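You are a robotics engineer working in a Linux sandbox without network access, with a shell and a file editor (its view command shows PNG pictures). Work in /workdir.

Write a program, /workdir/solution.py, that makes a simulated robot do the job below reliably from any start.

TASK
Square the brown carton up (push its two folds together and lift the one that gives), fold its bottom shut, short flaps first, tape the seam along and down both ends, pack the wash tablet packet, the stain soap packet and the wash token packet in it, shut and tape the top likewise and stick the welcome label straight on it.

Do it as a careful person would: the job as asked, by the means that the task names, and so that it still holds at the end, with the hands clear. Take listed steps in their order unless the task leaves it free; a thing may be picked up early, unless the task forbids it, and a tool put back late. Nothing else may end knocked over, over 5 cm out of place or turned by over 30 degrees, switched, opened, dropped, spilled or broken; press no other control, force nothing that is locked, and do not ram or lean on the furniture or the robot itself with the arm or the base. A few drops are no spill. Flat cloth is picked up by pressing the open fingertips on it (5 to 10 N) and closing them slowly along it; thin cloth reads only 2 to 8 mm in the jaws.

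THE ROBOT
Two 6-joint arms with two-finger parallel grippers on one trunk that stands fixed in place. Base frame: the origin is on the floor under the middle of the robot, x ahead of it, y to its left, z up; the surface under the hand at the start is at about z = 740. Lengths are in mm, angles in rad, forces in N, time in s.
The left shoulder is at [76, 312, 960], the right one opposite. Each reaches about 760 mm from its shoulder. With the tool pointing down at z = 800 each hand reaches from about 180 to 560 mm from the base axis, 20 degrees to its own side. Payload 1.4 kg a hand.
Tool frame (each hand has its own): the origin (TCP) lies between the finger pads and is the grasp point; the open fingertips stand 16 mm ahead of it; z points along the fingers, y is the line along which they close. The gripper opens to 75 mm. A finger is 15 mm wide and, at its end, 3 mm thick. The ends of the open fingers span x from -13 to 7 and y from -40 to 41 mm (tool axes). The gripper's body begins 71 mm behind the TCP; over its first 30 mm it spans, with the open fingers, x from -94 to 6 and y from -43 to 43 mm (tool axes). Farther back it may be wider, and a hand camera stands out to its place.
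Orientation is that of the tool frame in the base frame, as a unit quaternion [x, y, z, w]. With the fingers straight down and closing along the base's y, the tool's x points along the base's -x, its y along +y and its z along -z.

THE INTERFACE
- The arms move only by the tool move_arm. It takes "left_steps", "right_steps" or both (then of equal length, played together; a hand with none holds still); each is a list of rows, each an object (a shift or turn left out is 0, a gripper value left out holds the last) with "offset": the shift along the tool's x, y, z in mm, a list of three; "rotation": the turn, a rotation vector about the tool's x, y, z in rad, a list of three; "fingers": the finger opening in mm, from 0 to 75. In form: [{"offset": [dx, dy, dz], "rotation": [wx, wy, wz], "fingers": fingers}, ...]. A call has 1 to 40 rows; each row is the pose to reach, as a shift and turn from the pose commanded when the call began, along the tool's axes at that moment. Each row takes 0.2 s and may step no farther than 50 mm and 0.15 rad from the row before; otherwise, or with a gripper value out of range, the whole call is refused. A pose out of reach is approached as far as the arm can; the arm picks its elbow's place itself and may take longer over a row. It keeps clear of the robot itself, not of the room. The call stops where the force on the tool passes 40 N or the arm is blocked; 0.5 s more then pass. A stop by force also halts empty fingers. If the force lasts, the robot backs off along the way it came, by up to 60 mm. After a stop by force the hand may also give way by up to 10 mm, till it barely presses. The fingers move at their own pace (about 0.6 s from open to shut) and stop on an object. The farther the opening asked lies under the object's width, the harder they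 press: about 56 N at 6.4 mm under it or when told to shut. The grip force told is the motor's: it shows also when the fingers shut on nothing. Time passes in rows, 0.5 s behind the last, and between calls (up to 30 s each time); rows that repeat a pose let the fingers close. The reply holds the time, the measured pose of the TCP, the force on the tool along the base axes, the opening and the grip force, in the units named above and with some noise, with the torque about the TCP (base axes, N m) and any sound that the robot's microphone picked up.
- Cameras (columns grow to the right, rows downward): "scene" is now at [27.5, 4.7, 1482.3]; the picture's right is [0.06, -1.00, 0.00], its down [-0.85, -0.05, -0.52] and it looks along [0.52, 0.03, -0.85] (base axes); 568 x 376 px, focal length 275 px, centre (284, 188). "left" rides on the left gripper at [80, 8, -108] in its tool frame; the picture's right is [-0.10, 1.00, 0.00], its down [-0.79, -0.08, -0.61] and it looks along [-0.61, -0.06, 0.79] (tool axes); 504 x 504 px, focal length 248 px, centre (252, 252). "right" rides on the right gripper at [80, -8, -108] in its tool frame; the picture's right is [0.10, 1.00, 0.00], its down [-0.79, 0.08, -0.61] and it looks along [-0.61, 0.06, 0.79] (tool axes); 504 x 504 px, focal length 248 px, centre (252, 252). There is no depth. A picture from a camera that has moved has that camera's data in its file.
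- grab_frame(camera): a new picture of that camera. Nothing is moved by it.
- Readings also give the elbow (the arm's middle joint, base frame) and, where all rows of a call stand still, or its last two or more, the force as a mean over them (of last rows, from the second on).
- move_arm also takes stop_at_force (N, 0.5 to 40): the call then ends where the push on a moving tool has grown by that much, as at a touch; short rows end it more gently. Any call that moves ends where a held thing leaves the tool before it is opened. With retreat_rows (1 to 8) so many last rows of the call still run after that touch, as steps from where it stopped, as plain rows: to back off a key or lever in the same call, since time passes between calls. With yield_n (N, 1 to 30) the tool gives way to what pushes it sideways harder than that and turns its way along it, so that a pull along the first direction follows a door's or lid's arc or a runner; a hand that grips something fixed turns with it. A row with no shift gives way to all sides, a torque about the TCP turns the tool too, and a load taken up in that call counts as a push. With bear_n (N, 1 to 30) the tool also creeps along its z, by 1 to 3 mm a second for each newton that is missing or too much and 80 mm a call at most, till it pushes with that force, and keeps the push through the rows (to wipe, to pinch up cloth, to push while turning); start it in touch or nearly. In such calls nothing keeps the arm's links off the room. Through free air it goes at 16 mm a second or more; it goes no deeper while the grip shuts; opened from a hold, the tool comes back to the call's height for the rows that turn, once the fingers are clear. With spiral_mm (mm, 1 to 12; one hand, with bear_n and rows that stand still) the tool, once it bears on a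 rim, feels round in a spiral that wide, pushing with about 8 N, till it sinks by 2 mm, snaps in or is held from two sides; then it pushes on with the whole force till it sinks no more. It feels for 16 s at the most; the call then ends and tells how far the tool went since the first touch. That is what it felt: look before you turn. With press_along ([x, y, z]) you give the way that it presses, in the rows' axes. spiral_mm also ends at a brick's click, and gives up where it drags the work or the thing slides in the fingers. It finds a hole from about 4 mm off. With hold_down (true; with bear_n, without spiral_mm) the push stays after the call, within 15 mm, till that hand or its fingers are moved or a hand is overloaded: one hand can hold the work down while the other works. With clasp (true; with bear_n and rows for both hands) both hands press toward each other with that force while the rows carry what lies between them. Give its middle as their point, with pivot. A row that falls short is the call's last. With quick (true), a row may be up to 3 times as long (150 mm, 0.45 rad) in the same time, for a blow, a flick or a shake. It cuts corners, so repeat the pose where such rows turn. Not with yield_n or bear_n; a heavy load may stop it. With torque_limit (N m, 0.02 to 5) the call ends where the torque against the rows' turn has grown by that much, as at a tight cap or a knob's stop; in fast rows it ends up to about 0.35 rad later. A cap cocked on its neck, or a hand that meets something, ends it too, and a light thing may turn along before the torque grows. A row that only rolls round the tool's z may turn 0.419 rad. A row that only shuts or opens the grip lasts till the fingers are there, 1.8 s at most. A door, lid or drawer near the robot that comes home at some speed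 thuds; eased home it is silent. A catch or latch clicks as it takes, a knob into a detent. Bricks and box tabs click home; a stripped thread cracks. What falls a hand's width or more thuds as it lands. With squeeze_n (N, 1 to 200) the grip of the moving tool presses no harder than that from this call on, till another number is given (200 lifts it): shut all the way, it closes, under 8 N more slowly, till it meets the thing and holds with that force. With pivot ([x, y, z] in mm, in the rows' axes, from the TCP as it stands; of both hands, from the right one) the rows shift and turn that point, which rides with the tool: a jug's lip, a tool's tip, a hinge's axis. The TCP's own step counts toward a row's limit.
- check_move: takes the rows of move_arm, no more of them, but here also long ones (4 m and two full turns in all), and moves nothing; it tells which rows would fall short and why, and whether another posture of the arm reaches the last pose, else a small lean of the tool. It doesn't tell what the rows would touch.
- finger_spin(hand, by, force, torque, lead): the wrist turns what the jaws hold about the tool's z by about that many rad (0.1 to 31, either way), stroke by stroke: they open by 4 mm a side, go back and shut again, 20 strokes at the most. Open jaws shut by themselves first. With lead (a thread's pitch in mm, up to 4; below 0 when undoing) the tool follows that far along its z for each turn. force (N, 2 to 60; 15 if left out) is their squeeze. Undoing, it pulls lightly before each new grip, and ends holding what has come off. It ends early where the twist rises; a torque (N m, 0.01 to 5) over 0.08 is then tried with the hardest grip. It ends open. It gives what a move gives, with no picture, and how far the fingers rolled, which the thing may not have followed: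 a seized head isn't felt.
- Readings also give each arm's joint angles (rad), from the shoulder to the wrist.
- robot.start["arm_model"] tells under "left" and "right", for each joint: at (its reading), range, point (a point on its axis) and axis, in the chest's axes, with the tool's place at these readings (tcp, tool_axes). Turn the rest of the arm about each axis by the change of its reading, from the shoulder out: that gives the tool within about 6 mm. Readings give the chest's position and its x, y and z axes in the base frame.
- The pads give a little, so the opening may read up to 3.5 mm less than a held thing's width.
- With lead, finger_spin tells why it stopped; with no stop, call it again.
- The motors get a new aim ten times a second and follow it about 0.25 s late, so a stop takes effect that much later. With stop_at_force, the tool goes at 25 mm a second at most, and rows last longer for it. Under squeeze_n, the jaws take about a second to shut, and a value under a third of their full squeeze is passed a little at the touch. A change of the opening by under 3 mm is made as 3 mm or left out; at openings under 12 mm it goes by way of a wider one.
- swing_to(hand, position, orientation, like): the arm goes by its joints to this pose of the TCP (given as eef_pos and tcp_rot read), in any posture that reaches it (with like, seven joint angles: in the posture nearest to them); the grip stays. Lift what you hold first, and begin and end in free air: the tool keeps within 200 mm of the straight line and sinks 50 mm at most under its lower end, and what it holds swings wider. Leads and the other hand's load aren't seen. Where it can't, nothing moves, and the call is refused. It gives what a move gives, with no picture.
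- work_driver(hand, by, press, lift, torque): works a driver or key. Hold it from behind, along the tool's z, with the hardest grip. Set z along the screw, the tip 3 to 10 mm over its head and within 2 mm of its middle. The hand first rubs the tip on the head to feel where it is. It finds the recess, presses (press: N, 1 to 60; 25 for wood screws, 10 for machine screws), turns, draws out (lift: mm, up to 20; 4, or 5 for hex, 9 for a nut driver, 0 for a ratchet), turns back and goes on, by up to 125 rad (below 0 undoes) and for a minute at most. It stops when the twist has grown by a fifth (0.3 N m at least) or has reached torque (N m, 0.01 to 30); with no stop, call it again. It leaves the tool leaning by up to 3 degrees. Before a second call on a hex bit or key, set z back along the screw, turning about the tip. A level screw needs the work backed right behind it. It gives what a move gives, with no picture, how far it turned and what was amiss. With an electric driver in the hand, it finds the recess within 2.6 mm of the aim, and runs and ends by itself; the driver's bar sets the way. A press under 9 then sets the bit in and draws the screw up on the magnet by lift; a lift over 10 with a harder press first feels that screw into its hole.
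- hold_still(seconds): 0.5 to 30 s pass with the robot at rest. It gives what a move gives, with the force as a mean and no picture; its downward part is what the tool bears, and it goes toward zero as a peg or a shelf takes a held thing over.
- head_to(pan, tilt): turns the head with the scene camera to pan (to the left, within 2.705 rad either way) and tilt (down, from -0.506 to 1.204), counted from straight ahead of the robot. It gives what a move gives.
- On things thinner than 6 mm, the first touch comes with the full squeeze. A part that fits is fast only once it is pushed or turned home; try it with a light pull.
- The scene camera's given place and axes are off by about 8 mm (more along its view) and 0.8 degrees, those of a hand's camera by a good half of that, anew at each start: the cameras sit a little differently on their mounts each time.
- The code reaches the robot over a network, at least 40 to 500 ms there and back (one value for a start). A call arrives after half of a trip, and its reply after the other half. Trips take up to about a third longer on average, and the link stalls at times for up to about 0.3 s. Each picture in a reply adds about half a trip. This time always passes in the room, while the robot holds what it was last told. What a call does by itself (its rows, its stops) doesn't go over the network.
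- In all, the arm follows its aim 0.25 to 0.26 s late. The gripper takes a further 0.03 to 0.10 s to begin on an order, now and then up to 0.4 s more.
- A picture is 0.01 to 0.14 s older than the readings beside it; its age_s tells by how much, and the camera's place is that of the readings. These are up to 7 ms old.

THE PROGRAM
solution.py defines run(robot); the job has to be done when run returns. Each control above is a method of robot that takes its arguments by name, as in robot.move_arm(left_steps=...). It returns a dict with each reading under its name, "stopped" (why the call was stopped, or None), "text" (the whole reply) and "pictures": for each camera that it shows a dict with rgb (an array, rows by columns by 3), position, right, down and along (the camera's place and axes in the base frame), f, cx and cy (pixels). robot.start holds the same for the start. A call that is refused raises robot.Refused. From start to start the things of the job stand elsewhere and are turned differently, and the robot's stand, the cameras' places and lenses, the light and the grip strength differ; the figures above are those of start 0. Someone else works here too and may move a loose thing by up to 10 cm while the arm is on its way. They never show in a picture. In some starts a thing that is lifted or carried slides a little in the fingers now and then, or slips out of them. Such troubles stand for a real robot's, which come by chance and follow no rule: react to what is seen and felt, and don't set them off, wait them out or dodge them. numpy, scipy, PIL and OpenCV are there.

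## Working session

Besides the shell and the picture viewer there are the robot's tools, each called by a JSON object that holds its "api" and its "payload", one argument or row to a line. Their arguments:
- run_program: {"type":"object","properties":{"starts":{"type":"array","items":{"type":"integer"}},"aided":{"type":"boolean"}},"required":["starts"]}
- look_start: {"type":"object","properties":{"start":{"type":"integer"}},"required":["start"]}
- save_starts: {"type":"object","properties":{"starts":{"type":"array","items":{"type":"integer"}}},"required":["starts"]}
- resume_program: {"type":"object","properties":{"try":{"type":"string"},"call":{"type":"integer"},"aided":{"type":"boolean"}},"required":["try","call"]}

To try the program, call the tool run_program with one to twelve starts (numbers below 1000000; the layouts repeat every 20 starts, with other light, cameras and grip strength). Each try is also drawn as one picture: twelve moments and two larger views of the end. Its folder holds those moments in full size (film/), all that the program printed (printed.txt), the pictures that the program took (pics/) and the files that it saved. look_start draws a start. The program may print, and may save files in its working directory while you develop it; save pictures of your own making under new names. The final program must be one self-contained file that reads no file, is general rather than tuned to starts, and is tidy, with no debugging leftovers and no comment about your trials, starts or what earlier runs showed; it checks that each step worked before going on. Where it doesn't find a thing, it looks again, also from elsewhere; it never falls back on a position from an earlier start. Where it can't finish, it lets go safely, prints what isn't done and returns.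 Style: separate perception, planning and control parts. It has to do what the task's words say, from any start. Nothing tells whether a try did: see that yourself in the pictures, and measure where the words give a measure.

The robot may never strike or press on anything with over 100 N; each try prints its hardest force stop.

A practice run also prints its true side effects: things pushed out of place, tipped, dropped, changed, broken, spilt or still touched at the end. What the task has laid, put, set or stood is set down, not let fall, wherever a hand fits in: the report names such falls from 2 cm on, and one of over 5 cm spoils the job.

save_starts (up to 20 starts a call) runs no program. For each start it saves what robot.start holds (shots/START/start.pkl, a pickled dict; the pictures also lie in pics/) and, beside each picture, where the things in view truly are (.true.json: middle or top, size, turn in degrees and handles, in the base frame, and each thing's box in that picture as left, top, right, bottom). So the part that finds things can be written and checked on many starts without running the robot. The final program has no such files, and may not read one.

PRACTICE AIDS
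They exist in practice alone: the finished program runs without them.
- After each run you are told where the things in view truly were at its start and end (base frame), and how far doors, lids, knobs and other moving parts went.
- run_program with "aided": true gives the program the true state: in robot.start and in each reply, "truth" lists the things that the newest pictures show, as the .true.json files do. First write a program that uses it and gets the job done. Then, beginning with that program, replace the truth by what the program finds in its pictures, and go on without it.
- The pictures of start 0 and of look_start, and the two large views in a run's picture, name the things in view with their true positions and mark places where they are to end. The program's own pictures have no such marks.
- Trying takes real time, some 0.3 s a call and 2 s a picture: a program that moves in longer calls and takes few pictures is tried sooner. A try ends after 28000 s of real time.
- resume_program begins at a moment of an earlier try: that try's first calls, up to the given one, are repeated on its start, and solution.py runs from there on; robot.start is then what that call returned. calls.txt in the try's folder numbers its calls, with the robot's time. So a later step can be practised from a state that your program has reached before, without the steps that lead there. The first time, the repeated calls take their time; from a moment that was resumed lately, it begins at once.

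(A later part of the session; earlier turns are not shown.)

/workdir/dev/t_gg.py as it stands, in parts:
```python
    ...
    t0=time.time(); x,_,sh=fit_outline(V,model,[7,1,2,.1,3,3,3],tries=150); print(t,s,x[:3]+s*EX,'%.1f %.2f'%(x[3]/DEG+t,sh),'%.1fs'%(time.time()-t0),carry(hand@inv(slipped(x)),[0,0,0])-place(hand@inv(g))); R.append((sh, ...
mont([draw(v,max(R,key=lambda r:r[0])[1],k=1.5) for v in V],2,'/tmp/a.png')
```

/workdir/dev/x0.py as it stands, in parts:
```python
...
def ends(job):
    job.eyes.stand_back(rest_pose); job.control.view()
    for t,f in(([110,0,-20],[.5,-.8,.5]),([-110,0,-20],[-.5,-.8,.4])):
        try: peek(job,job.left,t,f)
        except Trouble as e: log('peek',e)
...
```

{"api": "run_program", "payload": {
  "starts": [55,56,57,58,59,60,61,62,63,64,65,66],
  "aided": true
}}

```text
start 55: the program ran to its end; ended at 1545 s after 818 calls; force stops 0; side effects: none; picture: runs/113_start55/film.png
truly, at the start (base frame, mm): brown carton middle [445.0, -30.0, 742.0], turned -90.0 degrees; wash tablet packet middle [623.0, 130.0, 758.0], turned -13.0 degrees; brown carton inside top [400.0, -30.0, 818.0], turned -90.0 degrees; stain soap packet middle [616.0, 258.0, 755.0], turned 124.0 degrees; wash token packet middle [633.0, 38.0, 755.0], turned -83.0 degrees; welcome label middle [540.0, -385.0, 815.0], turned -90.0 degrees; brown carton back bottom flap middle [356.0, -180.0, 751.0], turned to 0.0 degrees (shut 90.0, open 0.0); brown carton left bottom flap middle [360.0, 5.0, 748.0], turned to 0.0 degrees (shut 90.0, open 0.0); brown carton front bottom flap middle [356.0, -30.0, 742.0], turned to 0.0 degrees (shut 90.0, open 0.0); brown carton left wall middle [445.0, 5.0, 748.0], turned to 2.0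 degrees (shut 90.0, open 0.0); brown carton back wall middle [445.0, -180.0, 751.0], turned to 178.0 degrees (shut 90.0, open 0.0); brown carton left top flap middle [530.0, 5.0, 748.0], turned to 0.0 degrees (shut 90.0, open 0.0); brown carton front top flap middle [534.0, -30.0, 742.0], turned to 0.0 degrees (shut 90.0, open 0.0); brown carton back top flap middle [534.0, -180.0, 751.0], turned to 0.0 degrees (shut 90.0, open 0.0)
truly, at the end (base frame, mm): brown carton middle [388.0, 177.0, 792.0], turned 12.0 degrees; welcome label middle [400.0, 138.0, 845.0], turned -78.0 degrees; red tape gun middle [449.0, -538.0, 769.0], turned -2.0 degrees; label feeder middle [566.0, -385.0, 777.0], turned -90.0 degrees; brown carton front top flap middle [396.0, 140.0, 843.0], turned to 90.4 degrees (shut 90.0, open 0.0); brown carton right top flap middle [479.0, 117.0, 835.0], turned to 96.0 degrees (shut 90.0, open 0.0); brown carton left top flap middle [334.0, 89.0, 835.0], turned to 96.7 degrees (shut 90.0, open 0.0); brown carton back top flap middle [418.0, 66.0, 843.0], turned to 90.3 degrees (shut 90.0, open 0.0)
truly, parts that move: brown carton back bottom flap turns from 90 (shut) to 0 (open) degrees: 0 at the start, -1.9 to 90.5 on the way, 90 at the end; brown carton left bottom flap turns from 90 (shut) to 0 (open) degrees: 0 at the start, 0 to 165.3 on the way, 89.9 at the end; brown carton front bottom flap turns from 90 (shut) to 0 (open) degrees: 0 at the start, 0 to 90.5 on the way, 90 at the end; brown carton left wall turns from 90 (shut) to 0 (open) degrees: 2 at the start, 2 to 135 on the way, 87.4 at the end; brown carton back wall turns from 90 (shut) to 0 (open) degrees: 178 at the start, 45 to 178 on the way, 92.6 at the end; brown carton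 left top flap turns from 90 (shut) to 0 (open) degrees: 0 at the start, 0 to 165.2 on the way, 96.7 at the end; brown carton front top flap turns from 90 (shut) to 0 (open) degrees: 0 at the start, -2.3 to 90.5 on the way, 90.4 at the end; brown carton back top flap turns from 90 (shut) to 0 (open) degrees: 0 at the start, -2.4 to 90.5 on the way, 90.3 at the end
Done.

start 56: the program ran to its end; ended at 1350 s after 782 calls; force stops 0; side effects: none; picture: runs/113_start56/film.png
truly, at the start (base frame, mm): brown carton middle [388.0, 18.0, 742.0], turned -75.0 degrees; wash tablet packet middle [428.0, 343.0, 758.0], turned -33.0 degrees; brown carton inside top [345.0, 6.0, 818.0], turned -75.0 degrees; stain soap packet middle [345.0, 197.0, 755.0], turned 173.0 degrees; wash token packet middle [576.0, 198.0, 755.0], turned -89.0 degrees; welcome label middle [452.0, -306.0, 815.0], turned -97.0 degrees; brown carton back bottom flap middle [341.0, -150.0, 751.0], turned to 0.0 degrees (shut 90.0, open 0.0); brown carton front bottom flap middle [302.0, -5.0, 742.0], turned to 0.0 degrees (shut 90.0, open 0.0); brown carton back wall middle [427.0, -127.0, 751.0], turned to 178.0 degrees (shut 90.0, open 0.0); brown carton left bottom flap middle [297.0, 29.0, 748.0], turned to 0.0 degrees (shut 90.0, open 0.0); brown carton left wall middle [379.0, 52.0, 748.0], turned to 2.0 degrees (shut 90.0, open 0.0); brown carton back top flap middle [513.0, -104.0, 751.0], turned to 0.0 degrees (shut 90.0, open 0.0); brown carton front top flap middle [474.0, 41.0, 742.0], turned to 0.0 degrees (shut 90.0, open 0.0); brown carton left top flap middle [461.0, 74.0, 748.0], turned to 0.0 degrees (shut 90.0, open 0.0); label feeder middle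 [478.0, -309.0, 777.0], turned -97.0 degrees
truly, at the end (base frame, mm): brown carton middle [384.0, 178.0, 792.0], turned 12.0 degrees; welcome label middle [392.0, 135.0, 845.0], turned -79.0 degrees; label feeder middle [478.0, -309.0, 777.0], turned -97.0 degrees; red tape gun middle [446.0, -514.0, 769.0], turned -24.0 degrees; brown carton front top flap middle [392.0, 141.0, 843.0], turned to 90.4 degrees (shut 90.0, open 0.0); brown carton right top flap middle [475.0, 117.0, 839.0], turned to 90.7 degrees (shut 90.0, open 0.0); brown carton left top flap middle [330.0, 90.0, 837.0], turned to 93.3 degrees (shut 90.0, open 0.0); brown carton back top flap middle [414.0, 66.0, 843.0], turned to 90.2 degrees (shut 90.0, open 0.0)
truly, parts that move: brown carton back bottom flap turns from 90 (shut) to 0 (open) degrees: 0 at the start, -2 to 90.5 on the way, 90 at the end; brown carton front bottom flap turns from 90 (shut) to 0 (open) degrees: 0 at the start, 0 to 90.5 on the way, 90.1 at the end; brown carton back wall turns from 90 (shut) to 0 (open) degrees: 178 at the start, 45 to 178 on the way, 92.6 at the end; brown carton left bottom flap turns from 90 (shut) to 0 (open) degrees: 0 at the start, -0.1 to 164.7 on the way, 89.9 at the end; brown carton left wall turns from 90 (shut) to 0 (open) degrees: 2 at the start, 2 to 135 on the way, 87.4 at the end; brown carton back top flap turns from 90 (shut) to 0 (open) degrees: 0 at the start, -2.7 to 90.3 on the way, 90.2 at the end; brown carton front top flap turns from 90 (shut) to 0 (open) degrees: 0 at the start, -2.4 to 90.4 on the way, 90.4 at the end; brown carton left top flap turns from 90 (shut) to 0 (open) degrees: 0 at the start, 0 to 166.2 on the way, 93.3 at the end
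Done.

start 57: the program ran to its end; ended at 1500 s after 975 calls; force stops 0; side effects: none; picture: runs/113_start57/film.png
truly, at the start (base frame, mm): brown carton middle [419.0, 190.0, 742.0], turned -68.0 degrees; wash tablet packet middle [661.0, 489.0, 758.0], turned -91.0 degrees; brown carton inside top [378.0, 173.0, 818.0], turned -68.0 degrees; stain soap packet middle [718.0, 378.0, 755.0], turned 92.0 degrees; wash token packet middle [619.0, 268.0, 755.0], turned 148.0 degrees; welcome label middle [607.0, -177.0, 815.0], turned -66.0 degrees; brown carton back bottom flap middle [394.0, 18.0, 751.0], turned to 0.0 degrees (shut 90.0, open 0.0); brown carton front bottom flap middle [337.0, 156.0, 742.0], turned to 0.0 degrees (shut 90.0, open 0.0); brown carton left wall middle [406.0, 223.0, 748.0], turned to 2.0 degrees (shut 90.0, open 0.0); brown carton left bottom flap middle [327.0, 190.0, 748.0], turned to 0.0 degrees (shut 90.0, open 0.0); brown carton back wall middle [476.0, 51.0, 751.0], turned to 178.0 degrees (shut 90.0, open 0.0); brown carton left top flap middle [484.0, 255.0, 748.0], turned to 0.0 degrees (shut 90.0, open 0.0); brown carton front top flap middle [501.0, 224.0, 742.0], turned to 0.0 degrees (shut 90.0, open 0.0); brown carton back top flap middle [558.0, 85.0, 751.0], turned to 0.0 degrees (shut 90.0, open 0.0); label feeder middle [631.0, -167.0, 777.0], turned -66.0 degrees
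truly, at the end (base frame, mm): brown carton middle [447.0, 31.0, 792.0], turned -168.0 degrees; welcome label middle [419.0, 137.0, 845.0], turned -78.0 degrees; brown carton back top flap middle [416.0, 143.0, 843.0], turned to 90.4 degrees (shut 90.0, open 0.0); brown carton back wall middle [408.0, 180.0, 792.0], turned to 92.6 degrees (shut 90.0, open 0.0); brown carton left top flap middle [500.0, 120.0, 837.0], turned to 93.4 degrees (shut 90.0, open 0.0); red tape gun middle [594.0, -377.0, 769.0], turned -19.0 degrees; brown carton right top flap middle [355.0, 92.0, 836.0], turned to 94.2 degrees (shut 90.0, open 0.0); brown carton front top flap middle [439.0, 69.0, 843.0], turned to 90.3 degrees (shut 90.0, open 0.0)
truly, parts that move: brown carton back bottom flap turns from 90 (shut) to 0 (open) degrees: 0 at the start, -1.2 to 90.3 on the way, 90 at the end; brown carton front bottom flap turns from 90 (shut) to 0 (open) degrees: 0 at the start, 0 to 90.3 on the way, 90 at the end; brown carton left wall turns from 90 (shut) to 0 (open) degrees: 2 at the start, 2 to 135 on the way, 87.4 at the end; brown carton left bottom flap turns from 90 (shut) to 0 (open) degrees: 0 at the start, -0.4 to 160 on the way, 89.7 at the end; brown carton back wall turns from 90 (shut) to 0 (open) degrees: 178 at the start, 45 to 178 on the way, 92.6 at the end; brown carton left top flap turns from 90 (shut) to 0 (open) degrees: 0 at the start, 0 to 162.8 on the way, 93.4 at the end; brown carton front top flap turns from 90 (shut) to 0 (open) degrees: 0 at the start, -2.4 to 90.4 on the way, 90.3 at the end; brown carton back top flap turns from 90 (shut) to 0 (open) degrees: 0 at the start, -1.5 to 90.4 on the way, 90.4 at the end
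Trouble (fold the bottom shut): a long flap has not stayed bent.
Trouble (fold the top shut): a long flap has not stayed bent.
Done.

start 58: the program ran to its end; ended at 1228 s after 758 calls; force stops 0; side effects: none; picture: runs/113_start58/film.png
truly, at the start (base frame, mm): brown carton middle [416.0, 54.0, 742.0], turned -64.0 degrees; wash tablet packet middle [472.0, 404.0, 758.0], turned 29.0 degrees; brown carton inside top [376.0, 35.0, 818.0], turned -64.0 degrees; stain soap packet middle [348.0, 387.0, 755.0], turned -90.0 degrees; wash token packet middle [355.0, 242.0, 755.0], turned 94.0 degrees; welcome label middle [584.0, -263.0, 815.0], turned -73.0 degrees; brown carton front bottom flap middle [336.0, 15.0, 742.0], turned to 0.0 degrees (shut 90.0, open 0.0); brown carton left bottom flap middle [324.0, 49.0, 748.0], turned to 0.0 degrees (shut 90.0, open 0.0); brown carton back bottom flap middle [402.0, -119.0, 751.0], turned to 0.0 degrees (shut 90.0, open 0.0); brown carton left wall middle [401.0, 86.0, 748.0], turned to 2.0 degrees (shut 90.0, open 0.0); brown carton back wall middle [481.0, -81.0, 751.0], turned to 178.0 degrees (shut 90.0, open 0.0); brown carton left top flap middle [477.0, 123.0, 748.0], turned to 0.0 degrees (shut 90.0, open 0.0); brown carton front top flap middle [496.0, 93.0, 742.0], turned to 0.0 degrees (shut 90.0, open 0.0); brown carton back top flap middle [561.0, -42.0, 751.0], turned to 0.0 degrees (shut 90.0, open 0.0); label feeder middle [608.0, -255.0, 777.0], turned -73.0 degrees
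truly, at the end (base frame, mm): brown carton middle [441.0, 35.0, 792.0], turned -169.0 degrees; welcome label middle [414.0, 144.0, 845.0], turned -79.0 degrees; brown carton back top flap middle [413.0, 147.0, 843.0], turned to 90.5 degrees (shut 90.0, open 0.0); red tape gun middle [515.0, -474.0, 769.0], turned -26.0 degrees; brown carton back wall middle [406.0, 185.0, 792.0], turned to 92.6 degrees (shut 90.0, open 0.0); brown carton right top flap middle [350.0, 98.0, 834.0], turned to 97.2 degrees (shut 90.0, open 0.0); brown carton left top flap middle [496.0, 122.0, 836.0], turned to 95.4 degrees (shut 90.0, open 0.0); brown carton front top flap middle [434.0, 73.0, 843.0], turned to 90.3 degrees (shut 90.0, open 0.0)
truly, parts that move: brown carton front bottom flap turns from 90 (shut) to 0 (open) degrees: 0 at the start, 0 to 90.5 on the way, 90.1 at the end; brown carton left bottom flap turns from 90 (shut) to 0 (open) degrees: 0 at the start, 0 to 166.1 on the way, 89.7 at the end; brown carton back bottom flap turns from 90 (shut) to 0 (open) degrees: 0 at the start, -3.5 to 90.5 on the way, 90.1 at the end; brown carton left wall turns from 90 (shut) to 0 (open) degrees: 2 at the start, 2 to 135 on the way, 87.4 at the end; brown carton back wall turns from 90 (shut) to 0 (open) degrees: 178 at the start, 45 to 178 on the way, 92.6 at the end; brown carton left top flap turns from 90 (shut) to 0 (open) degrees: 0 at the start, 0 to 168.2 on the way, 95.4 at the end; brown carton front top flap turns from 90 (shut) to 0 (open) degrees: 0 at the start, -2.3 to 90.5 on the way, 90.3 at the end; brown carton back top flap turns from 90 (shut) to 0 (open) degrees: 0 at the start, -2.3 to 90.5 on the way, 90.5 at the end
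Done.

start 59: the program ran to its end; ended at 1500 s after 809 calls; force stops 0; side effects: none; picture: runs/113_start59/film.png
truly, at the start (base frame, mm): brown carton middle [286.0, 103.0, 742.0], turned -73.0 degrees; wash tablet packet middle [508.0, 314.0, 758.0], turned -95.0 degrees; brown carton inside top [243.0, 90.0, 818.0], turned -73.0 degrees; stain soap packet middle [339.0, 452.0, 755.0], turned 150.0 degrees; wash token packet middle [400.0, 327.0, 755.0], turned -4.0 degrees; welcome label middle [490.0, -211.0, 815.0], turned -100.0 degrees; brown carton back wall middle [330.0, -40.0, 751.0], turned to 178.0 degrees (shut 90.0, open 0.0); brown carton back bottom flap middle [246.0, -66.0, 751.0], turned to 0.0 degrees (shut 90.0, open 0.0); brown carton front bottom flap middle [201.0, 77.0, 742.0], turned to 0.0 degrees (shut 90.0, open 0.0); brown carton left wall middle [276.0, 137.0, 748.0], turned to 2.0 degrees (shut 90.0, open 0.0); brown carton left bottom flap middle [194.0, 112.0, 748.0], turned to 0.0 degrees (shut 90.0, open 0.0); brown carton back top flap middle [415.0, -13.0, 751.0], turned to 0.0 degrees (shut 90.0, open 0.0); brown carton front top flap middle [371.0, 130.0, 742.0], turned to 0.0 degrees (shut 90.0, open 0.0); brown carton left top flap middle [357.0, 162.0, 748.0], turned to 0.0 degrees (shut 90.0, open 0.0); label feeder middle [515.0, -216.0, 777.0], turned -100.0 degrees; leaflet middle [684.0, 102.0, 873.0], turned -88.0 degrees
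truly, at the end (base frame, mm): welcome label middle [402.0, 36.0, 845.0], turned -90.0 degrees; red tape gun middle [349.0, -409.0, 769.0], turned 12.0 degrees; brown carton back top flap middle [403.0, 106.0, 843.0], turned to 90.3 degrees (shut 90.0, open 0.0); label feeder middle [515.0, -216.0, 777.0], turned -100.0 degrees; brown carton back wall middle [403.0, 144.0, 792.0], turned to 92.6 degrees (shut 90.0, open 0.0); brown carton right top flap middle [332.0, 68.0, 836.0], turned to 94.6 degrees (shut 90.0, open 0.0)
truly, parts that move: brown carton back wall turns from 90 (shut) to 0 (open) degrees: 178 at the start, 45 to 178 on the way, 92.6 at the end; brown carton back bottom flap turns from 90 (shut) to 0 (open) degrees: 0 at the start, -3 to 90.4 on the way, 90 at the end; brown carton front bottom flap turns from 90 (shut) to 0 (open) degrees: 0 at the start, 0 to 90.5 on the way, 90 at the end; brown carton left wall turns from 90 (shut) to 0 (open) degrees: 2 at the start, 2 to 135 on the way, 87.4 at the end; brown carton left bottom flap turns from 90 (shut) to 0 (open) degrees: 0 at the start, 0 to 168 on the way, 89.7 at the end; brown carton back top flap turns from 90 (shut) to 0 (open) degrees: 0 at the start, -2.9 to 90.4 on the way, 90.3 at the end; brown carton front top flap turns from 90 (shut) to 0 (open) degrees: 0 at the start, -2.8 to 90.3 on the way, 90.3 at the end; brown carton left top flap turns from 90 (shut) to 0 (open) degrees: 0 at the start, 0 to 162.4 on the way, 91.3 at the end
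Done.

start 60: the program ran to its end; ended at 1615 s after 802 calls; force stops 0; side effects: none; picture: runs/113_start60/film.png
truly, at the start (base frame, mm): brown carton middle [422.0, -38.0, 742.0], turned 7.0 degrees; wash tablet packet middle [613.0, 256.0, 758.0], turned -152.0 degrees; brown carton inside top [427.0, -82.0, 818.0], turned 7.0 degrees; stain soap packet middle [381.0, 224.0, 755.0], turned -80.0 degrees; wash token packet middle [487.0, 267.0, 755.0], turned -64.0 degrees; welcome label middle [566.0, -255.0, 815.0], turned -84.0 degrees; brown carton left bottom flap middle [396.0, -126.0, 748.0], turned to 0.0 degrees (shut 90.0, open 0.0); brown carton left wall middle [387.0, -42.0, 748.0], turned to 2.0 degrees (shut 90.0, open 0.0); brown carton front bottom flap middle [432.0, -126.0, 742.0], turned to 0.0 degrees (shut 90.0, open 0.0); brown carton left top flap middle [377.0, 42.0, 748.0], turned to 0.0 degrees (shut 90.0, open 0.0); brown carton front top flap middle [412.0, 50.0, 742.0], turned to 0.0 degrees (shut 90.0, open 0.0); brown carton back bottom flap middle [581.0, -109.0, 751.0], turned to 0.0 degrees (shut 90.0, open 0.0); brown carton back wall middle [571.0, -21.0, 751.0], turned to 178.0 degrees (shut 90.0, open 0.0); label feeder middle [592.0, -252.0, 777.0], turned -84.0 degrees; brown carton back top flap middle [560.0, 67.0, 751.0], turned to 0.0 degrees (shut 90.0, open 0.0); brown carton right top flap middle [596.0, 67.0, 744.0], turned to -0.0 degrees (shut 90.0, open 0.0)
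truly, at the end (base frame, mm): brown carton middle [396.0, 130.0, 792.0], turned 0.0 degrees; welcome label middle [397.0, 87.0, 845.0], turned -90.0 degrees; red tape gun middle [423.0, -513.0, 769.0], turned -6.0 degrees; label feeder middle [592.0, -252.0, 777.0], turned -84.0 degrees; brown carton front top flap middle [396.0, 92.0, 843.0], turned to 90.5 degrees (shut 90.0, open 0.0)
truly, parts that move: brown carton left bottom flap turns from 90 (shut) to 0 (open) degrees: 0 at the start, -0.7 to 170.3 on the way, 89.9 at the end; brown carton left wall turns from 90 (shut) to 0 (open) degrees: 2 at the start, 2 to 135 on the way, 87.4 at the end; brown carton front bottom flap turns from 90 (shut) to 0 (open) degrees: 0 at the start, -0.3 to 90.5 on the way, 90 at the end; brown carton left top flap turns from 90 (shut) to 0 (open) degrees: 0 at the start, 0 to 165.3 on the way, 97.2 at the end; brown carton front top flap turns from 90 (shut) to 0 (open) degrees: 0 at the start, -2.5 to 90.5 on the way, 90.5 at the end; brown carton back bottom flap turns from 90 (shut) to 0 (open) degrees: 0 at the start, -3.3 to 90.5 on the way, 90 at the end; brown carton back wall turns from 90 (shut) to 0 (open) degrees: 178 at the start, 45 to 178 on the way, 92.6 at the end; brown carton back top flap turns from 90 (shut) to 0 (open) degrees: 0 at the start, -2.4 to 90.4 on the way, 90.3 at the end
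Done.

start 61: the program ran to its end; ended at 1323 s after 814 calls; force stops 0; side effects: none; picture: runs/113_start61/film.png
truly, at the start (base frame, mm): brown carton middle [287.0, 55.0, 742.0], turned -76.0 degrees; wash tablet packet middle [471.0, 342.0, 758.0], turned 126.0 degrees; brown carton inside top [244.0, 44.0, 818.0], turned -76.0 degrees; stain soap packet middle [250.0, 331.0, 755.0], turned -26.0 degrees; wash token packet middle [440.0, 140.0, 755.0], turned 70.0 degrees; welcome label middle [464.0, -340.0, 815.0], turned -85.0 degrees; brown carton back wall middle [324.0, -90.0, 751.0], turned to 178.0 degrees (shut 90.0, open 0.0); brown carton back bottom flap middle [238.0, -112.0, 751.0], turned to 0.0 degrees (shut 90.0, open 0.0); brown carton left top flap middle [360.0, 110.0, 748.0], turned to 0.0 degrees (shut 90.0, open 0.0); brown carton left wall middle [278.0, 89.0, 748.0], turned to 2.0 degrees (shut 90.0, open 0.0); brown carton front bottom flap middle [201.0, 33.0, 742.0], turned to 0.0 degrees (shut 90.0, open 0.0); brown carton left bottom flap middle [196.0, 68.0, 748.0], turned to 0.0 degrees (shut 90.0, open 0.0); brown carton back top flap middle [410.0, -68.0, 751.0], turned to 0.0 degrees (shut 90.0, open 0.0); brown carton front top flap middle [373.0, 77.0, 742.0], turned to 0.0 degrees (shut 90.0, open 0.0); leaflet middle [664.0, 40.0, 873.0], turned -94.0 degrees; label feeder middle [490.0, -338.0, 777.0], turned -85.0 degrees
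truly, at the end (base frame, mm): brown carton middle [472.0, 128.0, 792.0], turned -75.0 degrees; welcome label middle [373.0, 96.0, 845.0], turned 15.0 degrees; label feeder middle [490.0, -338.0, 777.0], turned -85.0 degrees; brown carton left top flap middle [380.0, 176.0, 837.0], turned to 94.0 degrees (shut 90.0, open 0.0); red tape gun middle [430.0, -516.0, 769.0], turned -8.0 degrees; brown carton left wall middle [369.0, 212.0, 792.0], turned to 87.4 degrees (shut 90.0, open 0.0); brown carton front top flap middle [435.0, 118.0, 843.0], turned to 90.3 degrees (shut 90.0, open 0.0); brown carton back top flap middle [362.0, 91.0, 843.0], turned to 90.2 degrees (shut 90.0, open 0.0)
truly, parts that move: brown carton back wall turns from 90 (shut) to 0 (open) degrees: 178 at the start, 45 to 178 on the way, 92.6 at the end; brown carton back bottom flap turns from 90 (shut) to 0 (open) degrees: 0 at the start, -3.6 to 90.5 on the way, 90 at the end; brown carton left top flap turns from 90 (shut) to 0 (open) degrees: 0 at the start, 0 to 166.3 on the way, 94 at the end; brown carton left wall turns from 90 (shut) to 0 (open) degrees: 2 at the start, 2 to 135 on the way, 87.4 at the end; brown carton front bottom flap turns from 90 (shut) to 0 (open) degrees: 0 at the start, -0.1 to 90.5 on the way, 90 at the end; brown carton left bottom flap turns from 90 (shut) to 0 (open) degrees: 0 at the start, -0.7 to 169.2 on the way, 89.9 at the end; brown carton back top flap turns from 90 (shut) to 0 (open) degrees: 0 at the start, -2.6 to 90.3 on the way, 90.2 at the end; brown carton front top flap turns from 90 (shut) to 0 (open) degrees: 0 at the start, -2.6 to 90.4 on the way, 90.3 at the end
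Done.

start 62: the program ran to its end; ended at 1362 s after 806 calls; force stops 0; side effects: none; picture: runs/113_start62/film.png
truly, at the start (base frame, mm): brown carton middle [334.0, 103.0, 742.0], turned -88.0 degrees; wash tablet packet middle [406.0, 318.0, 758.0], turned 73.0 degrees; brown carton inside top [289.0, 102.0, 818.0], turned -88.0 degrees; stain soap packet middle [351.0, 425.0, 755.0], turned -156.0 degrees; wash token packet middle [246.0, 266.0, 755.0], turned -65.0 degrees; welcome label middle [516.0, -228.0, 815.0], turned -92.0 degrees; brown carton back bottom flap middle [249.0, -49.0, 751.0], turned to 0.0 degrees (shut 90.0, open 0.0); brown carton back wall middle [338.0, -47.0, 751.0], turned to 178.0 degrees (shut 90.0, open 0.0); brown carton front bottom flap middle [245.0, 101.0, 742.0], turned to 0.0 degrees (shut 90.0, open 0.0); brown carton left bottom flap middle [248.0, 136.0, 748.0], turned to 0.0 degrees (shut 90.0, open 0.0); brown carton back top flap middle [427.0, -44.0, 751.0], turned to 0.0 degrees (shut 90.0, open 0.0); brown carton left wall middle [333.0, 138.0, 748.0], turned to 2.0 degrees (shut 90.0, open 0.0); brown carton front top flap middle [422.0, 106.0, 742.0], turned to 0.0 degrees (shut 90.0, open 0.0); brown carton left top flap middle [417.0, 141.0, 748.0], turned to 0.0 degrees (shut 90.0, open 0.0); leaflet middle [645.0, 157.0, 873.0], turned -80.0 degrees; label feeder middle [542.0, -229.0, 777.0], turned -92.0 degrees
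truly, at the end (base frame, mm): brown carton middle [410.0, -39.0, 792.0], turned -180.0 degrees; welcome label middle [405.0, 71.0, 845.0], turned -90.0 degrees; red tape gun middle [473.0, -407.0, 769.0], turned -3.0 degrees; label feeder middle [542.0, -229.0, 777.0], turned -92.0 degrees; brown carton back top flap middle [403.0, 76.0, 843.0], turned to 90.4 degrees (shut 90.0, open 0.0); brown carton back wall middle [402.0, 114.0, 792.0], turned to 92.6 degrees (shut 90.0, open 0.0)
truly, parts that move: brown carton back bottom flap turns from 90 (shut) to 0 (open) degrees: 0 at the start, -3.3 to 90.4 on the way, 90 at the end; brown carton back wall turns from 90 (shut) to 0 (open) degrees: 178 at the start, 45 to 178 on the way, 92.6 at the end; brown carton front bottom flap turns from 90 (shut) to 0 (open) degrees: 0 at the start, -0.3 to 90.4 on the way, 90 at the end; brown carton left bottom flap turns from 90 (shut) to 0 (open) degrees: 0 at the start, -0.7 to 163.7 on the way, 89.7 at the end; brown carton back top flap turns from 90 (shut) to 0 (open) degrees: 0 at the start, -2.4 to 90.5 on the way, 90.4 at the end; brown carton left wall turns from 90 (shut) to 0 (open) degrees: 2 at the start, 2 to 135 on the way, 87.4 at the end; brown carton front top flap turns from 90 (shut) to 0 (open) degrees: 0 at the start, -1.7 to 90.5 on the way, 90.3 at the end; brown carton left top flap turns from 90 (shut) to 0 (open) degrees: 0 at the start, 0 to 166.5 on the way, 96.9 at the end
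Done.

start 63: the program ran to its end; ended at 1491 s after 810 calls; force stops 0; side effects: none; picture: runs/113_start63/film.png
truly, at the start (base frame, mm): brown carton middle [343.0, 122.0, 742.0], turned -92.0 degrees; wash tablet packet middle [589.0, 393.0, 758.0], turned 78.0 degrees; brown carton inside top [298.0, 124.0, 818.0], turned -92.0 degrees; stain soap packet middle [597.0, 152.0, 755.0], turned -116.0 degrees; wash token packet middle [431.0, 313.0, 755.0], turned -158.0 degrees; welcome label middle [426.0, -238.0, 815.0], turned -89.0 degrees; red tape gun middle [397.0, -412.0, 769.0], turned -12.0 degrees; label feeder middle [452.0, -238.0, 777.0], turned -89.0 degrees; brown carton left wall middle [344.0, 157.0, 748.0], turned to 2.0 degrees (shut 90.0, open 0.0); brown carton left bottom flap middle [259.0, 160.0, 748.0], turned to 0.0 degrees (shut 90.0, open 0.0); brown carton left top flap middle [429.0, 155.0, 748.0], turned to 0.0 degrees (shut 90.0, open 0.0); brown carton front bottom flap middle [254.0, 125.0, 742.0], turned to 0.0 degrees (shut 90.0, open 0.0); brown carton front top flap middle [431.0, 119.0, 742.0], turned to 0.0 degrees (shut 90.0, open 0.0); brown carton right wall middle [337.0, -63.0, 744.0], turned to 2.0 degrees (shut 90.0, open 0.0); brown carton right bottom flap middle [252.0, -60.0, 744.0], turned to -0.0 degrees (shut 90.0, open 0.0); brown carton right top flap middle [422.0, -65.0, 744.0], turned to -0.0 degrees (shut 90.0, open 0.0)
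truly, at the end (base frame, mm): brown carton middle [388.0, 163.0, 792.0], turned 12.0 degrees; welcome label middle [403.0, 124.0, 845.0], turned -77.0 degrees; red tape gun middle [394.0, -413.0, 769.0], turned -13.0 degrees; label feeder middle [452.0, -238.0, 777.0], turned -89.0 degrees; brown carton front top flap middle [396.0, 125.0, 843.0], turned to 90.4 degrees (shut 90.0, open 0.0); brown carton right top flap middle [480.0, 102.0, 837.0], turned to 92.9 degrees (shut 90.0, open 0.0); brown carton left top flap middle [335.0, 74.0, 835.0], turned to 95.5 degrees (shut 90.0, open 0.0)
truly, parts that move: brown carton left wall turns from 90 (shut) to 0 (open) degrees: 2 at the start, 2 to 135 on the way, 87.4 at the end; brown carton left bottom flap turns from 90 (shut) to 0 (open) degrees: 0 at the start, 0 to 163.4 on the way, 89.9 at the end; brown carton left top flap turns from 90 (shut) to 0 (open) degrees: 0 at the start, 0 to 168.6 on the way, 95.5 at the end; brown carton front bottom flap turns from 90 (shut) to 0 (open) degrees: 0 at the start, 0 to 90.4 on the way, 90 at the end; brown carton front top flap turns from 90 (shut) to 0 (open) degrees: 0 at the start, -2.4 to 90.5 on the way, 90.4 at the end; brown carton right wall turns from 90 (shut) to 0 (open) degrees: 2 at the start, 2 to 135 on the way, 87.4 at the end; brown carton right bottom flap turns from 90 (shut) to 0 (open) degrees: -0 at the start, -0.1 to 163.5 on the way, 89.7 at the end; brown carton right top flap turns from 90 (shut) to 0 (open) degrees: -0 at the start, -0 to 164.8 on the way, 92.9 at the end
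Done.

start 64: the program ran to its end; ended at 1424 s after 813 calls; force stops 0; side effects: none; picture: runs/113_start64/film.png
truly, at the start (base frame, mm): wash tablet packet middle [298.0, 231.0, 758.0], turned -72.0 degrees; brown carton inside top [280.0, 4.0, 818.0], turned -108.0 degrees; stain soap packet middle [359.0, 350.0, 755.0], turned 21.0 degrees; wash token packet middle [541.0, 126.0, 755.0], turned -7.0 degrees; welcome label middle [517.0, -298.0, 815.0], turned -104.0 degrees; brown carton back wall middle [276.0, -153.0, 751.0], turned to 178.0 degrees (shut 90.0, open 0.0); brown carton front bottom flap middle [238.0, 17.0, 742.0], turned to 0.0 degrees (shut 90.0, open 0.0); brown carton back bottom flap middle [191.0, -125.0, 751.0], turned to 0.0 degrees (shut 90.0, open 0.0); brown carton left wall middle [333.0, 23.0, 748.0], turned to 2.0 degrees (shut 90.0, open 0.0); brown carton left bottom flap middle [252.0, 50.0, 748.0], turned to 0.0 degrees (shut 90.0, open 0.0); brown carton front top flap middle [407.0, -38.0, 742.0], turned to 0.0 degrees (shut 90.0, open 0.0); brown carton back top flap middle [360.0, -180.0, 751.0], turned to 0.0 degrees (shut 90.0, open 0.0); brown carton left top flap middle [414.0, -3.0, 748.0], turned to 0.0 degrees (shut 90.0, open 0.0); label feeder middle [542.0, -305.0, 777.0], turned -104.0 degrees
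truly, at the end (base frame, mm): brown carton middle [459.0, 32.0, 792.0], turned -169.0 degrees; welcome label middle [434.0, 140.0, 845.0], turned -79.0 degrees; red tape gun middle [345.0, -518.0, 769.0], turned 3.0 degrees; brown carton back top flap middle [431.0, 144.0, 843.0], turned to 90.3 degrees (shut 90.0, open 0.0); label feeder middle [542.0, -305.0, 777.0], turned -104.0 degrees; brown carton back wall middle [424.0, 181.0, 792.0], turned to 92.6 degrees (shut 90.0, open 0.0); brown carton left top flap middle [514.0, 119.0, 839.0], turned to 90.8 degrees (shut 90.0, open 0.0); brown carton right top flap middle [369.0, 94.0, 837.0], turned to 93.1 degrees (shut 90.0, open 0.0); brown carton front top flap middle [452.0, 69.0, 843.0], turned to 90.1 degrees (shut 90.0, open 0.0)
truly, parts that move: brown carton back wall turns from 90 (shut) to 0 (open) degrees: 178 at the start, 45.9 to 178 on the way, 92.6 at the end; brown carton front bottom flap turns from 90 (shut) to 0 (open) degrees: 0 at the start, 0 to 90.5 on the way, 90.1 at the end; brown carton back bottom flap turns from 90 (shut) to 0 (open) degrees: 0 at the start, -4.2 to 90.5 on the way, 90 at the end; brown carton left wall turns from 90 (shut) to 0 (open) degrees: 2 at the start, 2 to 134.1 on the way, 87.4 at the end; brown carton left bottom flap turns from 90 (shut) to 0 (open) degrees: 0 at the start, -0.4 to 166.4 on the way, 89.7 at the end; brown carton front top flap turns from 90 (shut) to 0 (open) degrees: 0 at the start, -1.8 to 90.3 on the way, 90.1 at the end; brown carton back top flap turns from 90 (shut) to 0 (open) degrees: 0 at the start, -1.9 to 90.4 on the way, 90.3 at the end; brown carton left top flap turns from 90 (shut) to 0 (open) degrees: 0 at the start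, 0 to 162.1 on the way, 90.8 at the end
Trouble (fold the top shut): a long flap has not stayed bent.
Done.

start 65: the program ran to its end; ended at 344 s after 210 calls; force stops 0; side effects: none; picture: runs/113_start65/film.png
truly, at the start (base frame, mm): brown carton middle [345.0, 70.0, 742.0], turned -90.0 degrees; wash tablet packet middle [429.0, 314.0, 758.0], turned -83.0 degrees; brown carton inside top [300.0, 70.0, 818.0], turned -90.0 degrees; stain soap packet middle [321.0, 269.0, 755.0], turned 101.0 degrees; wash token packet middle [545.0, 335.0, 755.0], turned 8.0 degrees; welcome label middle [440.0, -285.0, 815.0], turned -90.0 degrees; brown carton back bottom flap middle [256.0, -80.0, 751.0], turned to 0.0 degrees (shut 90.0, open 0.0); brown carton back wall middle [345.0, -80.0, 751.0], turned to 178.0 degrees (shut 90.0, open 0.0); brown carton front bottom flap middle [256.0, 70.0, 742.0], turned to 0.0 degrees (shut 90.0, open 0.0); brown carton left bottom flap middle [260.0, 105.0, 748.0], turned to 0.0 degrees (shut 90.0, open 0.0); brown carton left wall middle [345.0, 105.0, 748.0], turned to 2.0 degrees (shut 90.0, open 0.0); brown carton left top flap middle [430.0, 105.0, 748.0], turned to 0.0 degrees (shut 90.0, open 0.0); brown carton back top flap middle [434.0, -80.0, 751.0], turned to 0.0 degrees (shut 90.0, open 0.0); brown carton front top flap middle [434.0, 70.0, 742.0], turned to 0.0 degrees (shut 90.0, open 0.0); label feeder middle [466.0, -285.0, 777.0], turned -90.0 degrees; leaflet middle [684.0, 50.0, 873.0], turned -90.0 degrees
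truly, at the end (base frame, mm): brown carton middle [286.0, 67.0, 742.0], turned -89.0 degrees; wash tablet packet middle [471.0, 419.0, 758.0], turned -83.0 degrees; brown carton inside top [242.0, 66.0, 818.0], turned -89.0 degrees; stain soap packet middle [289.0, 398.0, 755.0], turned 100.0 degrees; wash token packet middle [529.0, 321.0, 755.0], turned 82.0 degrees; welcome label middle [440.0, -285.0, 815.0], turned -90.0 degrees; red tape gun middle [354.0, -438.0, 769.0], turned -2.0 degrees; label feeder middle [466.0, -285.0, 777.0], turned -90.0 degrees
truly, parts that move: brown carton back bottom flap turns from 90 (shut) to 0 (open) degrees: 0 at the start, 0 to 0.5 on the way, 0.4 at the end; brown carton back wall turns from 90 (shut) to 0 (open) degrees: 178 at the start, 178 to 178 on the way, 178 at the end; brown carton front bottom flap turns from 90 (shut) to 0 (open) degrees: 0 at the start, 0 to 0 on the way, 0 at the end; brown carton left bottom flap turns from 90 (shut) to 0 (open) degrees: 0 at the start, 0 to 0 on the way, 0 at the end; brown carton left wall turns from 90 (shut) to 0 (open) degrees: 2 at the start, 2 to 2 on the way, 2 at the end; brown carton left top flap turns from 90 (shut) to 0 (open) degrees: 0 at the start, 0 to 0.4 on the way, 0.4 at the end; brown carton back top flap turns from 90 (shut) to 0 (open) degrees: 0 at the start, 0 to 0 on the way, 0 at the end; brown carton front top flap turns from 90 (shut) to 0 (open) degrees: 0 at the start, 0 to 0 on the way, 0 at the end
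Trouble (square the carton up): a move ended early: left hand out of reach, approached as far as the arm can: row 4 (row 4: the arm would meet the robot's body; short by 7.0 mm and 0.0 rad).
Trouble (square the carton up): a move ended early: left hand out of reach, approached as far as the arm can: row 4 (row 4: the arm would meet the robot's body; short by 5.0 mm and 0.0 rad).
Trouble (square the carton up): a move ended early: left hand out of reach, approached as far as the arm can: row 4 (row 4: the arm would meet the robot's body; short by 4.0 mm and 0.0 rad).
Trouble (square the carton up): a move ended early: left hand out of reach, approached as far as the arm can: row 4 (row 4: the arm would meet the robot's body; short by 5.0 mm and 0.0 rad).
Not done: square the carton up

start 66: the program ran to its end; ended at 1316 s after 786 calls; force stops 0; side effects: none; picture: runs/113_start66/film.png
truly, at the start (base frame, mm): brown carton middle [282.0, 65.0, 742.0], turned -63.0 degrees; wash tablet packet middle [458.0, 297.0, 758.0], turned -94.0 degrees; brown carton inside top [242.0, 45.0, 818.0], turned -63.0 degrees; stain soap packet middle [273.0, 295.0, 755.0], turned -131.0 degrees; wash token packet middle [517.0, 146.0, 755.0], turned -36.0 degrees; welcome label middle [402.0, -262.0, 815.0], turned -114.0 degrees; brown carton back bottom flap middle [270.0, -108.0, 751.0], turned to 0.0 degrees (shut 90.0, open 0.0); brown carton back wall middle [349.0, -69.0, 751.0], turned to 178.0 degrees (shut 90.0, open 0.0); brown carton front bottom flap middle [202.0, 25.0, 742.0], turned to 0.0 degrees (shut 90.0, open 0.0); brown carton left bottom flap middle [190.0, 59.0, 748.0], turned to 0.0 degrees (shut 90.0, open 0.0);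 brown carton left wall middle [266.0, 97.0, 748.0], turned to 2.0 degrees (shut 90.0, open 0.0); brown carton left top flap middle [342.0, 135.0, 748.0], turned to 0.0 degrees (shut 90.0, open 0.0); brown carton back top flap middle [428.0, -29.0, 751.0], turned to 0.0 degrees (shut 90.0, open 0.0); brown carton front top flap middle [361.0, 105.0, 742.0], turned to 0.0 degrees (shut 90.0, open 0.0); label feeder middle [426.0, -272.0, 777.0], turned -114.0 degrees
truly, at the end (base frame, mm): brown carton middle [377.0, 200.0, 792.0], turned 11.0 degrees; welcome label middle [387.0, 158.0, 845.0], turned -80.0 degrees; red tape gun middle [414.0, -443.0, 769.0], turned 0.0 degrees; label feeder middle [426.0, -272.0, 777.0], turned -114.0 degrees; brown carton front top flap middle [385.0, 162.0, 843.0], turned to 90.4 degrees (shut 90.0, open 0.0); brown carton right top flap middle [468.0, 138.0, 837.0], turned to 93.4 degrees (shut 90.0, open 0.0); brown carton left top flap middle [322.0, 112.0, 836.0], turned to 95.4 degrees (shut 90.0, open 0.0); brown carton back top flap middle [406.0, 88.0, 843.0], turned to 90.3 degrees (shut 90.0, open 0.0); brown carton right wall middle [505.0, 146.0, 792.0], turned to 87.4 degrees (shut 90.0, open 0.0)
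truly, parts that move: brown carton back bottom flap turns from 90 (shut) to 0 (open) degrees: 0 at the start, -1.9 to 90.4 on the way, 90 at the end; brown carton back wall turns from 90 (shut) to 0 (open) degrees: 178 at the start, 45 to 178 on the way, 92.6 at the end; brown carton front bottom flap turns from 90 (shut) to 0 (open) degrees: 0 at the start, 0 to 90.4 on the way, 90.1 at the end; brown carton left bottom flap turns from 90 (shut) to 0 (open) degrees: 0 at the start, -0.1 to 165.9 on the way, 89.9 at the end; brown carton left wall turns from 90 (shut) to 0 (open) degrees: 2 at the start, 2 to 135 on the way, 87.4 at the end; brown carton left top flap turns from 90 (shut) to 0 (open) degrees: 0 at the start, 0 to 168.8 on the way, 95.4 at the end; brown carton back top flap turns from 90 (shut) to 0 (open) degrees: 0 at the start, -2.5 to 90.4 on the way, 90.3 at the end; brown carton front top flap turns from 90 (shut) to 0 (open) degrees: 0 at the start, -2.5 to 90.5 on the way, 90.4 at the end
Done.
```

```bash
cd /workdir/dev; python3 - <<'E'
import cv2,glob,numpy as np
I=[]
for f in sorted(glob.glob('/workdir/runs/113_*/ends.png')):
    i=cv2.imread(f); i=np.pad(i,((0,0),(0,480-i.shape[1]),(0,0)))
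    for z in (0,-25,-50,-75,-100): 
        y=int((15-z)/.75); i[y,0:8]=255; i[y,236:248]=255
    cv2.putText(i,f.split('start')[1][:2],(10,14),0,.5,(0,255,0)); I.append(i)
I+=[I[0]*0]*(-len(I)%3)
cv2.imwrite('/tmp/a.png',np.vstack([np.hstack(I[k:k+3]) for k in range(0,len(I),3)]))
E
n=$(grep -n "==== STEP square" ../runs/113_start65/log.txt | head -1 | cut -d: -f1); sed -n "$n,$((n+48))p" ../runs/113_start65/log.txt | cut -c1-230; grep -n -i "station\|flat" ../runs/113_start65/log.txt | head -3 | cut -c1-300
```

```text
==== STEP square the carton up #91
STEP slide_flat
STEP slide  
   #93 t187 l [438 137 798] lag [-1  1 -2] F [-4  2  1] w 11.4 m0.56
   #94 t190 r [ 271 -145  801] lag [ 3 -1  1] F [-1 -1  0] w 0.0 m0.70
SEE #97 carton 1.82 [352  -3 -91] [2 0 0 0 0] err [ 6.7  1.6 -0.6] z747 W2 
   #98 t194 l [439 136 752] lag [1 0 2] F [-1  0  2] w 0.0 m0.59
   #98 t194 r [ 267 -143  751] lag [ 2 -1  1] F [ 0 -1  2] w 0.0 m0.81
   #99 t196 l [386 162 747] lag [ 24 -12  11] F [ 4 -2  6] w 0.0 m0.71
   #99 t196 r [ 221 -124  749] lag [8 1 4] F [ 2 -2  5] w 0.0 m0.83
      box [297  16 -89] z747 tilt0 up90 W2 
   #100 t199 l [383 161 794] lag [-3 -1 -3] F [ 0  0 -2] w 0.0 m0.69
   #100 t199 r [ 221 -125  797] lag [-1 -1 -2] F [-1  0  0] w 0.0 m0.72
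SEE #103 carton 1.51 [316  19 -90] [2 0 0 0 0] err [18.4  2.9 -0.9] z747 W2 
CK slide_flat 104
STEP lift_fold
   #105 t204 l [315 220 799] lag [-1  0 -1] F [ 3  0 -1] w 0.0 m0.70
   #106 t206 r [ 296 -182  798] lag [ 0  0 -2] F [ 2  0 -1] w 0.0 m0.62
SEE #109 carton 1.78 [305  16 -89] [2 0 0 0 0] err [7.7 0.1 0.3] z746 W2 
   #110 t209 l [300 217 799] lag [-1  0 -1] F [ 2  1 -1] w 0.0 m0.62
      box [297  16 -89] z746 tilt0 up90 W2 
   #111 t210 r [ 290 -185  798] lag [ 1  1 -2] F [ 1  0 -1] w 0.0 m0.62
SEE #114 carton 1.80 [304  16 -89] [2 0 0 0 0] err [ 7.2 -0.1  0.1] z746 W2 
   #115 t214 l [302 217 741] lag [1 0 1] F [-1  0  1] w 0.0 m0.58
   #115 t214 r [ 289 -185  740] lag [1 0 0] F [1 1 2] w 0.0 m0.58
   #116 t215 l [302 218 741] lag [ 2 -4  7] F [-1  0  5] w 0.0 m0.58
   #116 t215 r [ 288 -187  738] lag [2 4 4] F [0 0 4] w 0.0 m0.57
   #117 t217 l [300 217 743] lag [-1  0 -1] F [ 0 -1  0] w 0.0 m0.58
   #117 t217 r [ 288 -186  742] lag [ 0 -1 -2] F [-2  2  1] w 0.0 m0.58
   #118 t218 l [300 203 743] lag [-1  0 -1] F [ 0  2 -1] w 0.0 m0.56
   #118 t218 r [ 288 -181  743] lag [ 0 -1 -3] F [ 1 -1 -1] w 0.0 m0.57
   #119 t219 l [300 205 741] lag [ 0 -4  6] F [0 3 6] w 0.0 m0.56
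   #119 t219 r [ 288 -177  744] lag [ 0 -1 -2] F [ 1 -1 -2] w 0.0 m0.57
   #120 t220 l [300 205 741] lag [ 1 -3  6] F [0 2 5] w 0.0 m0.56
   #120 t220 r [ 287 -173  745] lag [-1 -1 -1] F [ 0  1 -2] w 0.0 m0.56
   #121 t221 l [300 205 741] lag [ 0 -3  6] F [0 1 5] w 0.0 m0.56
   #121 t221 r [ 287 -168  744] lag [-1 -3 -2] F [ 0 -1 -1] w 0.0 m0.56
      box [297  17 -89] z746 tilt0 up90 W2 
   #122 t222 l [300 204 741] lag [3 0 5] F [0 4 5] w 0.0 m0.56
   #122 t222 r [ 287 -168  745] lag [ 0 -5 -5] F [ 1 -2 -2] w 0.0 m0.56
   #123 t223 l [300 204 741] lag [4 6 1] F [0 6 7] w 0.0 m0.56
   #123 t223 r [ 287 -167  746] lag [  2 -12 -10] F [ 0 -3  0] w 0.0 m0.56
      box [297  18 -90] z746 tilt0 up90 W2 
   #124 t224 l [299 204 741] lag [ 6 11 -2] F [-1  6  5] w 0.0 m0.57
   #124 t224 r [ 287 -167  746] lag [  3 -19 -14] F [  0 -10   0] w 0.0 m0.55
      box [296  18 -90] z746 tilt0 up90 W2 
   #125 t226 l [299 203 742] lag [ 8 17 -6] F [ 2 12  3] w 0.0 m0.56
   #125 t226 r [ 286 -165  749] lag [  4 -25 -19] F [  3 -14   2] w 0.0 m0.56
      box [289  17 -92] z746 tilt0 up90 W2 
98:STEP slide_flat
111:CK slide_flat 104
167:STEP slide_flat
```

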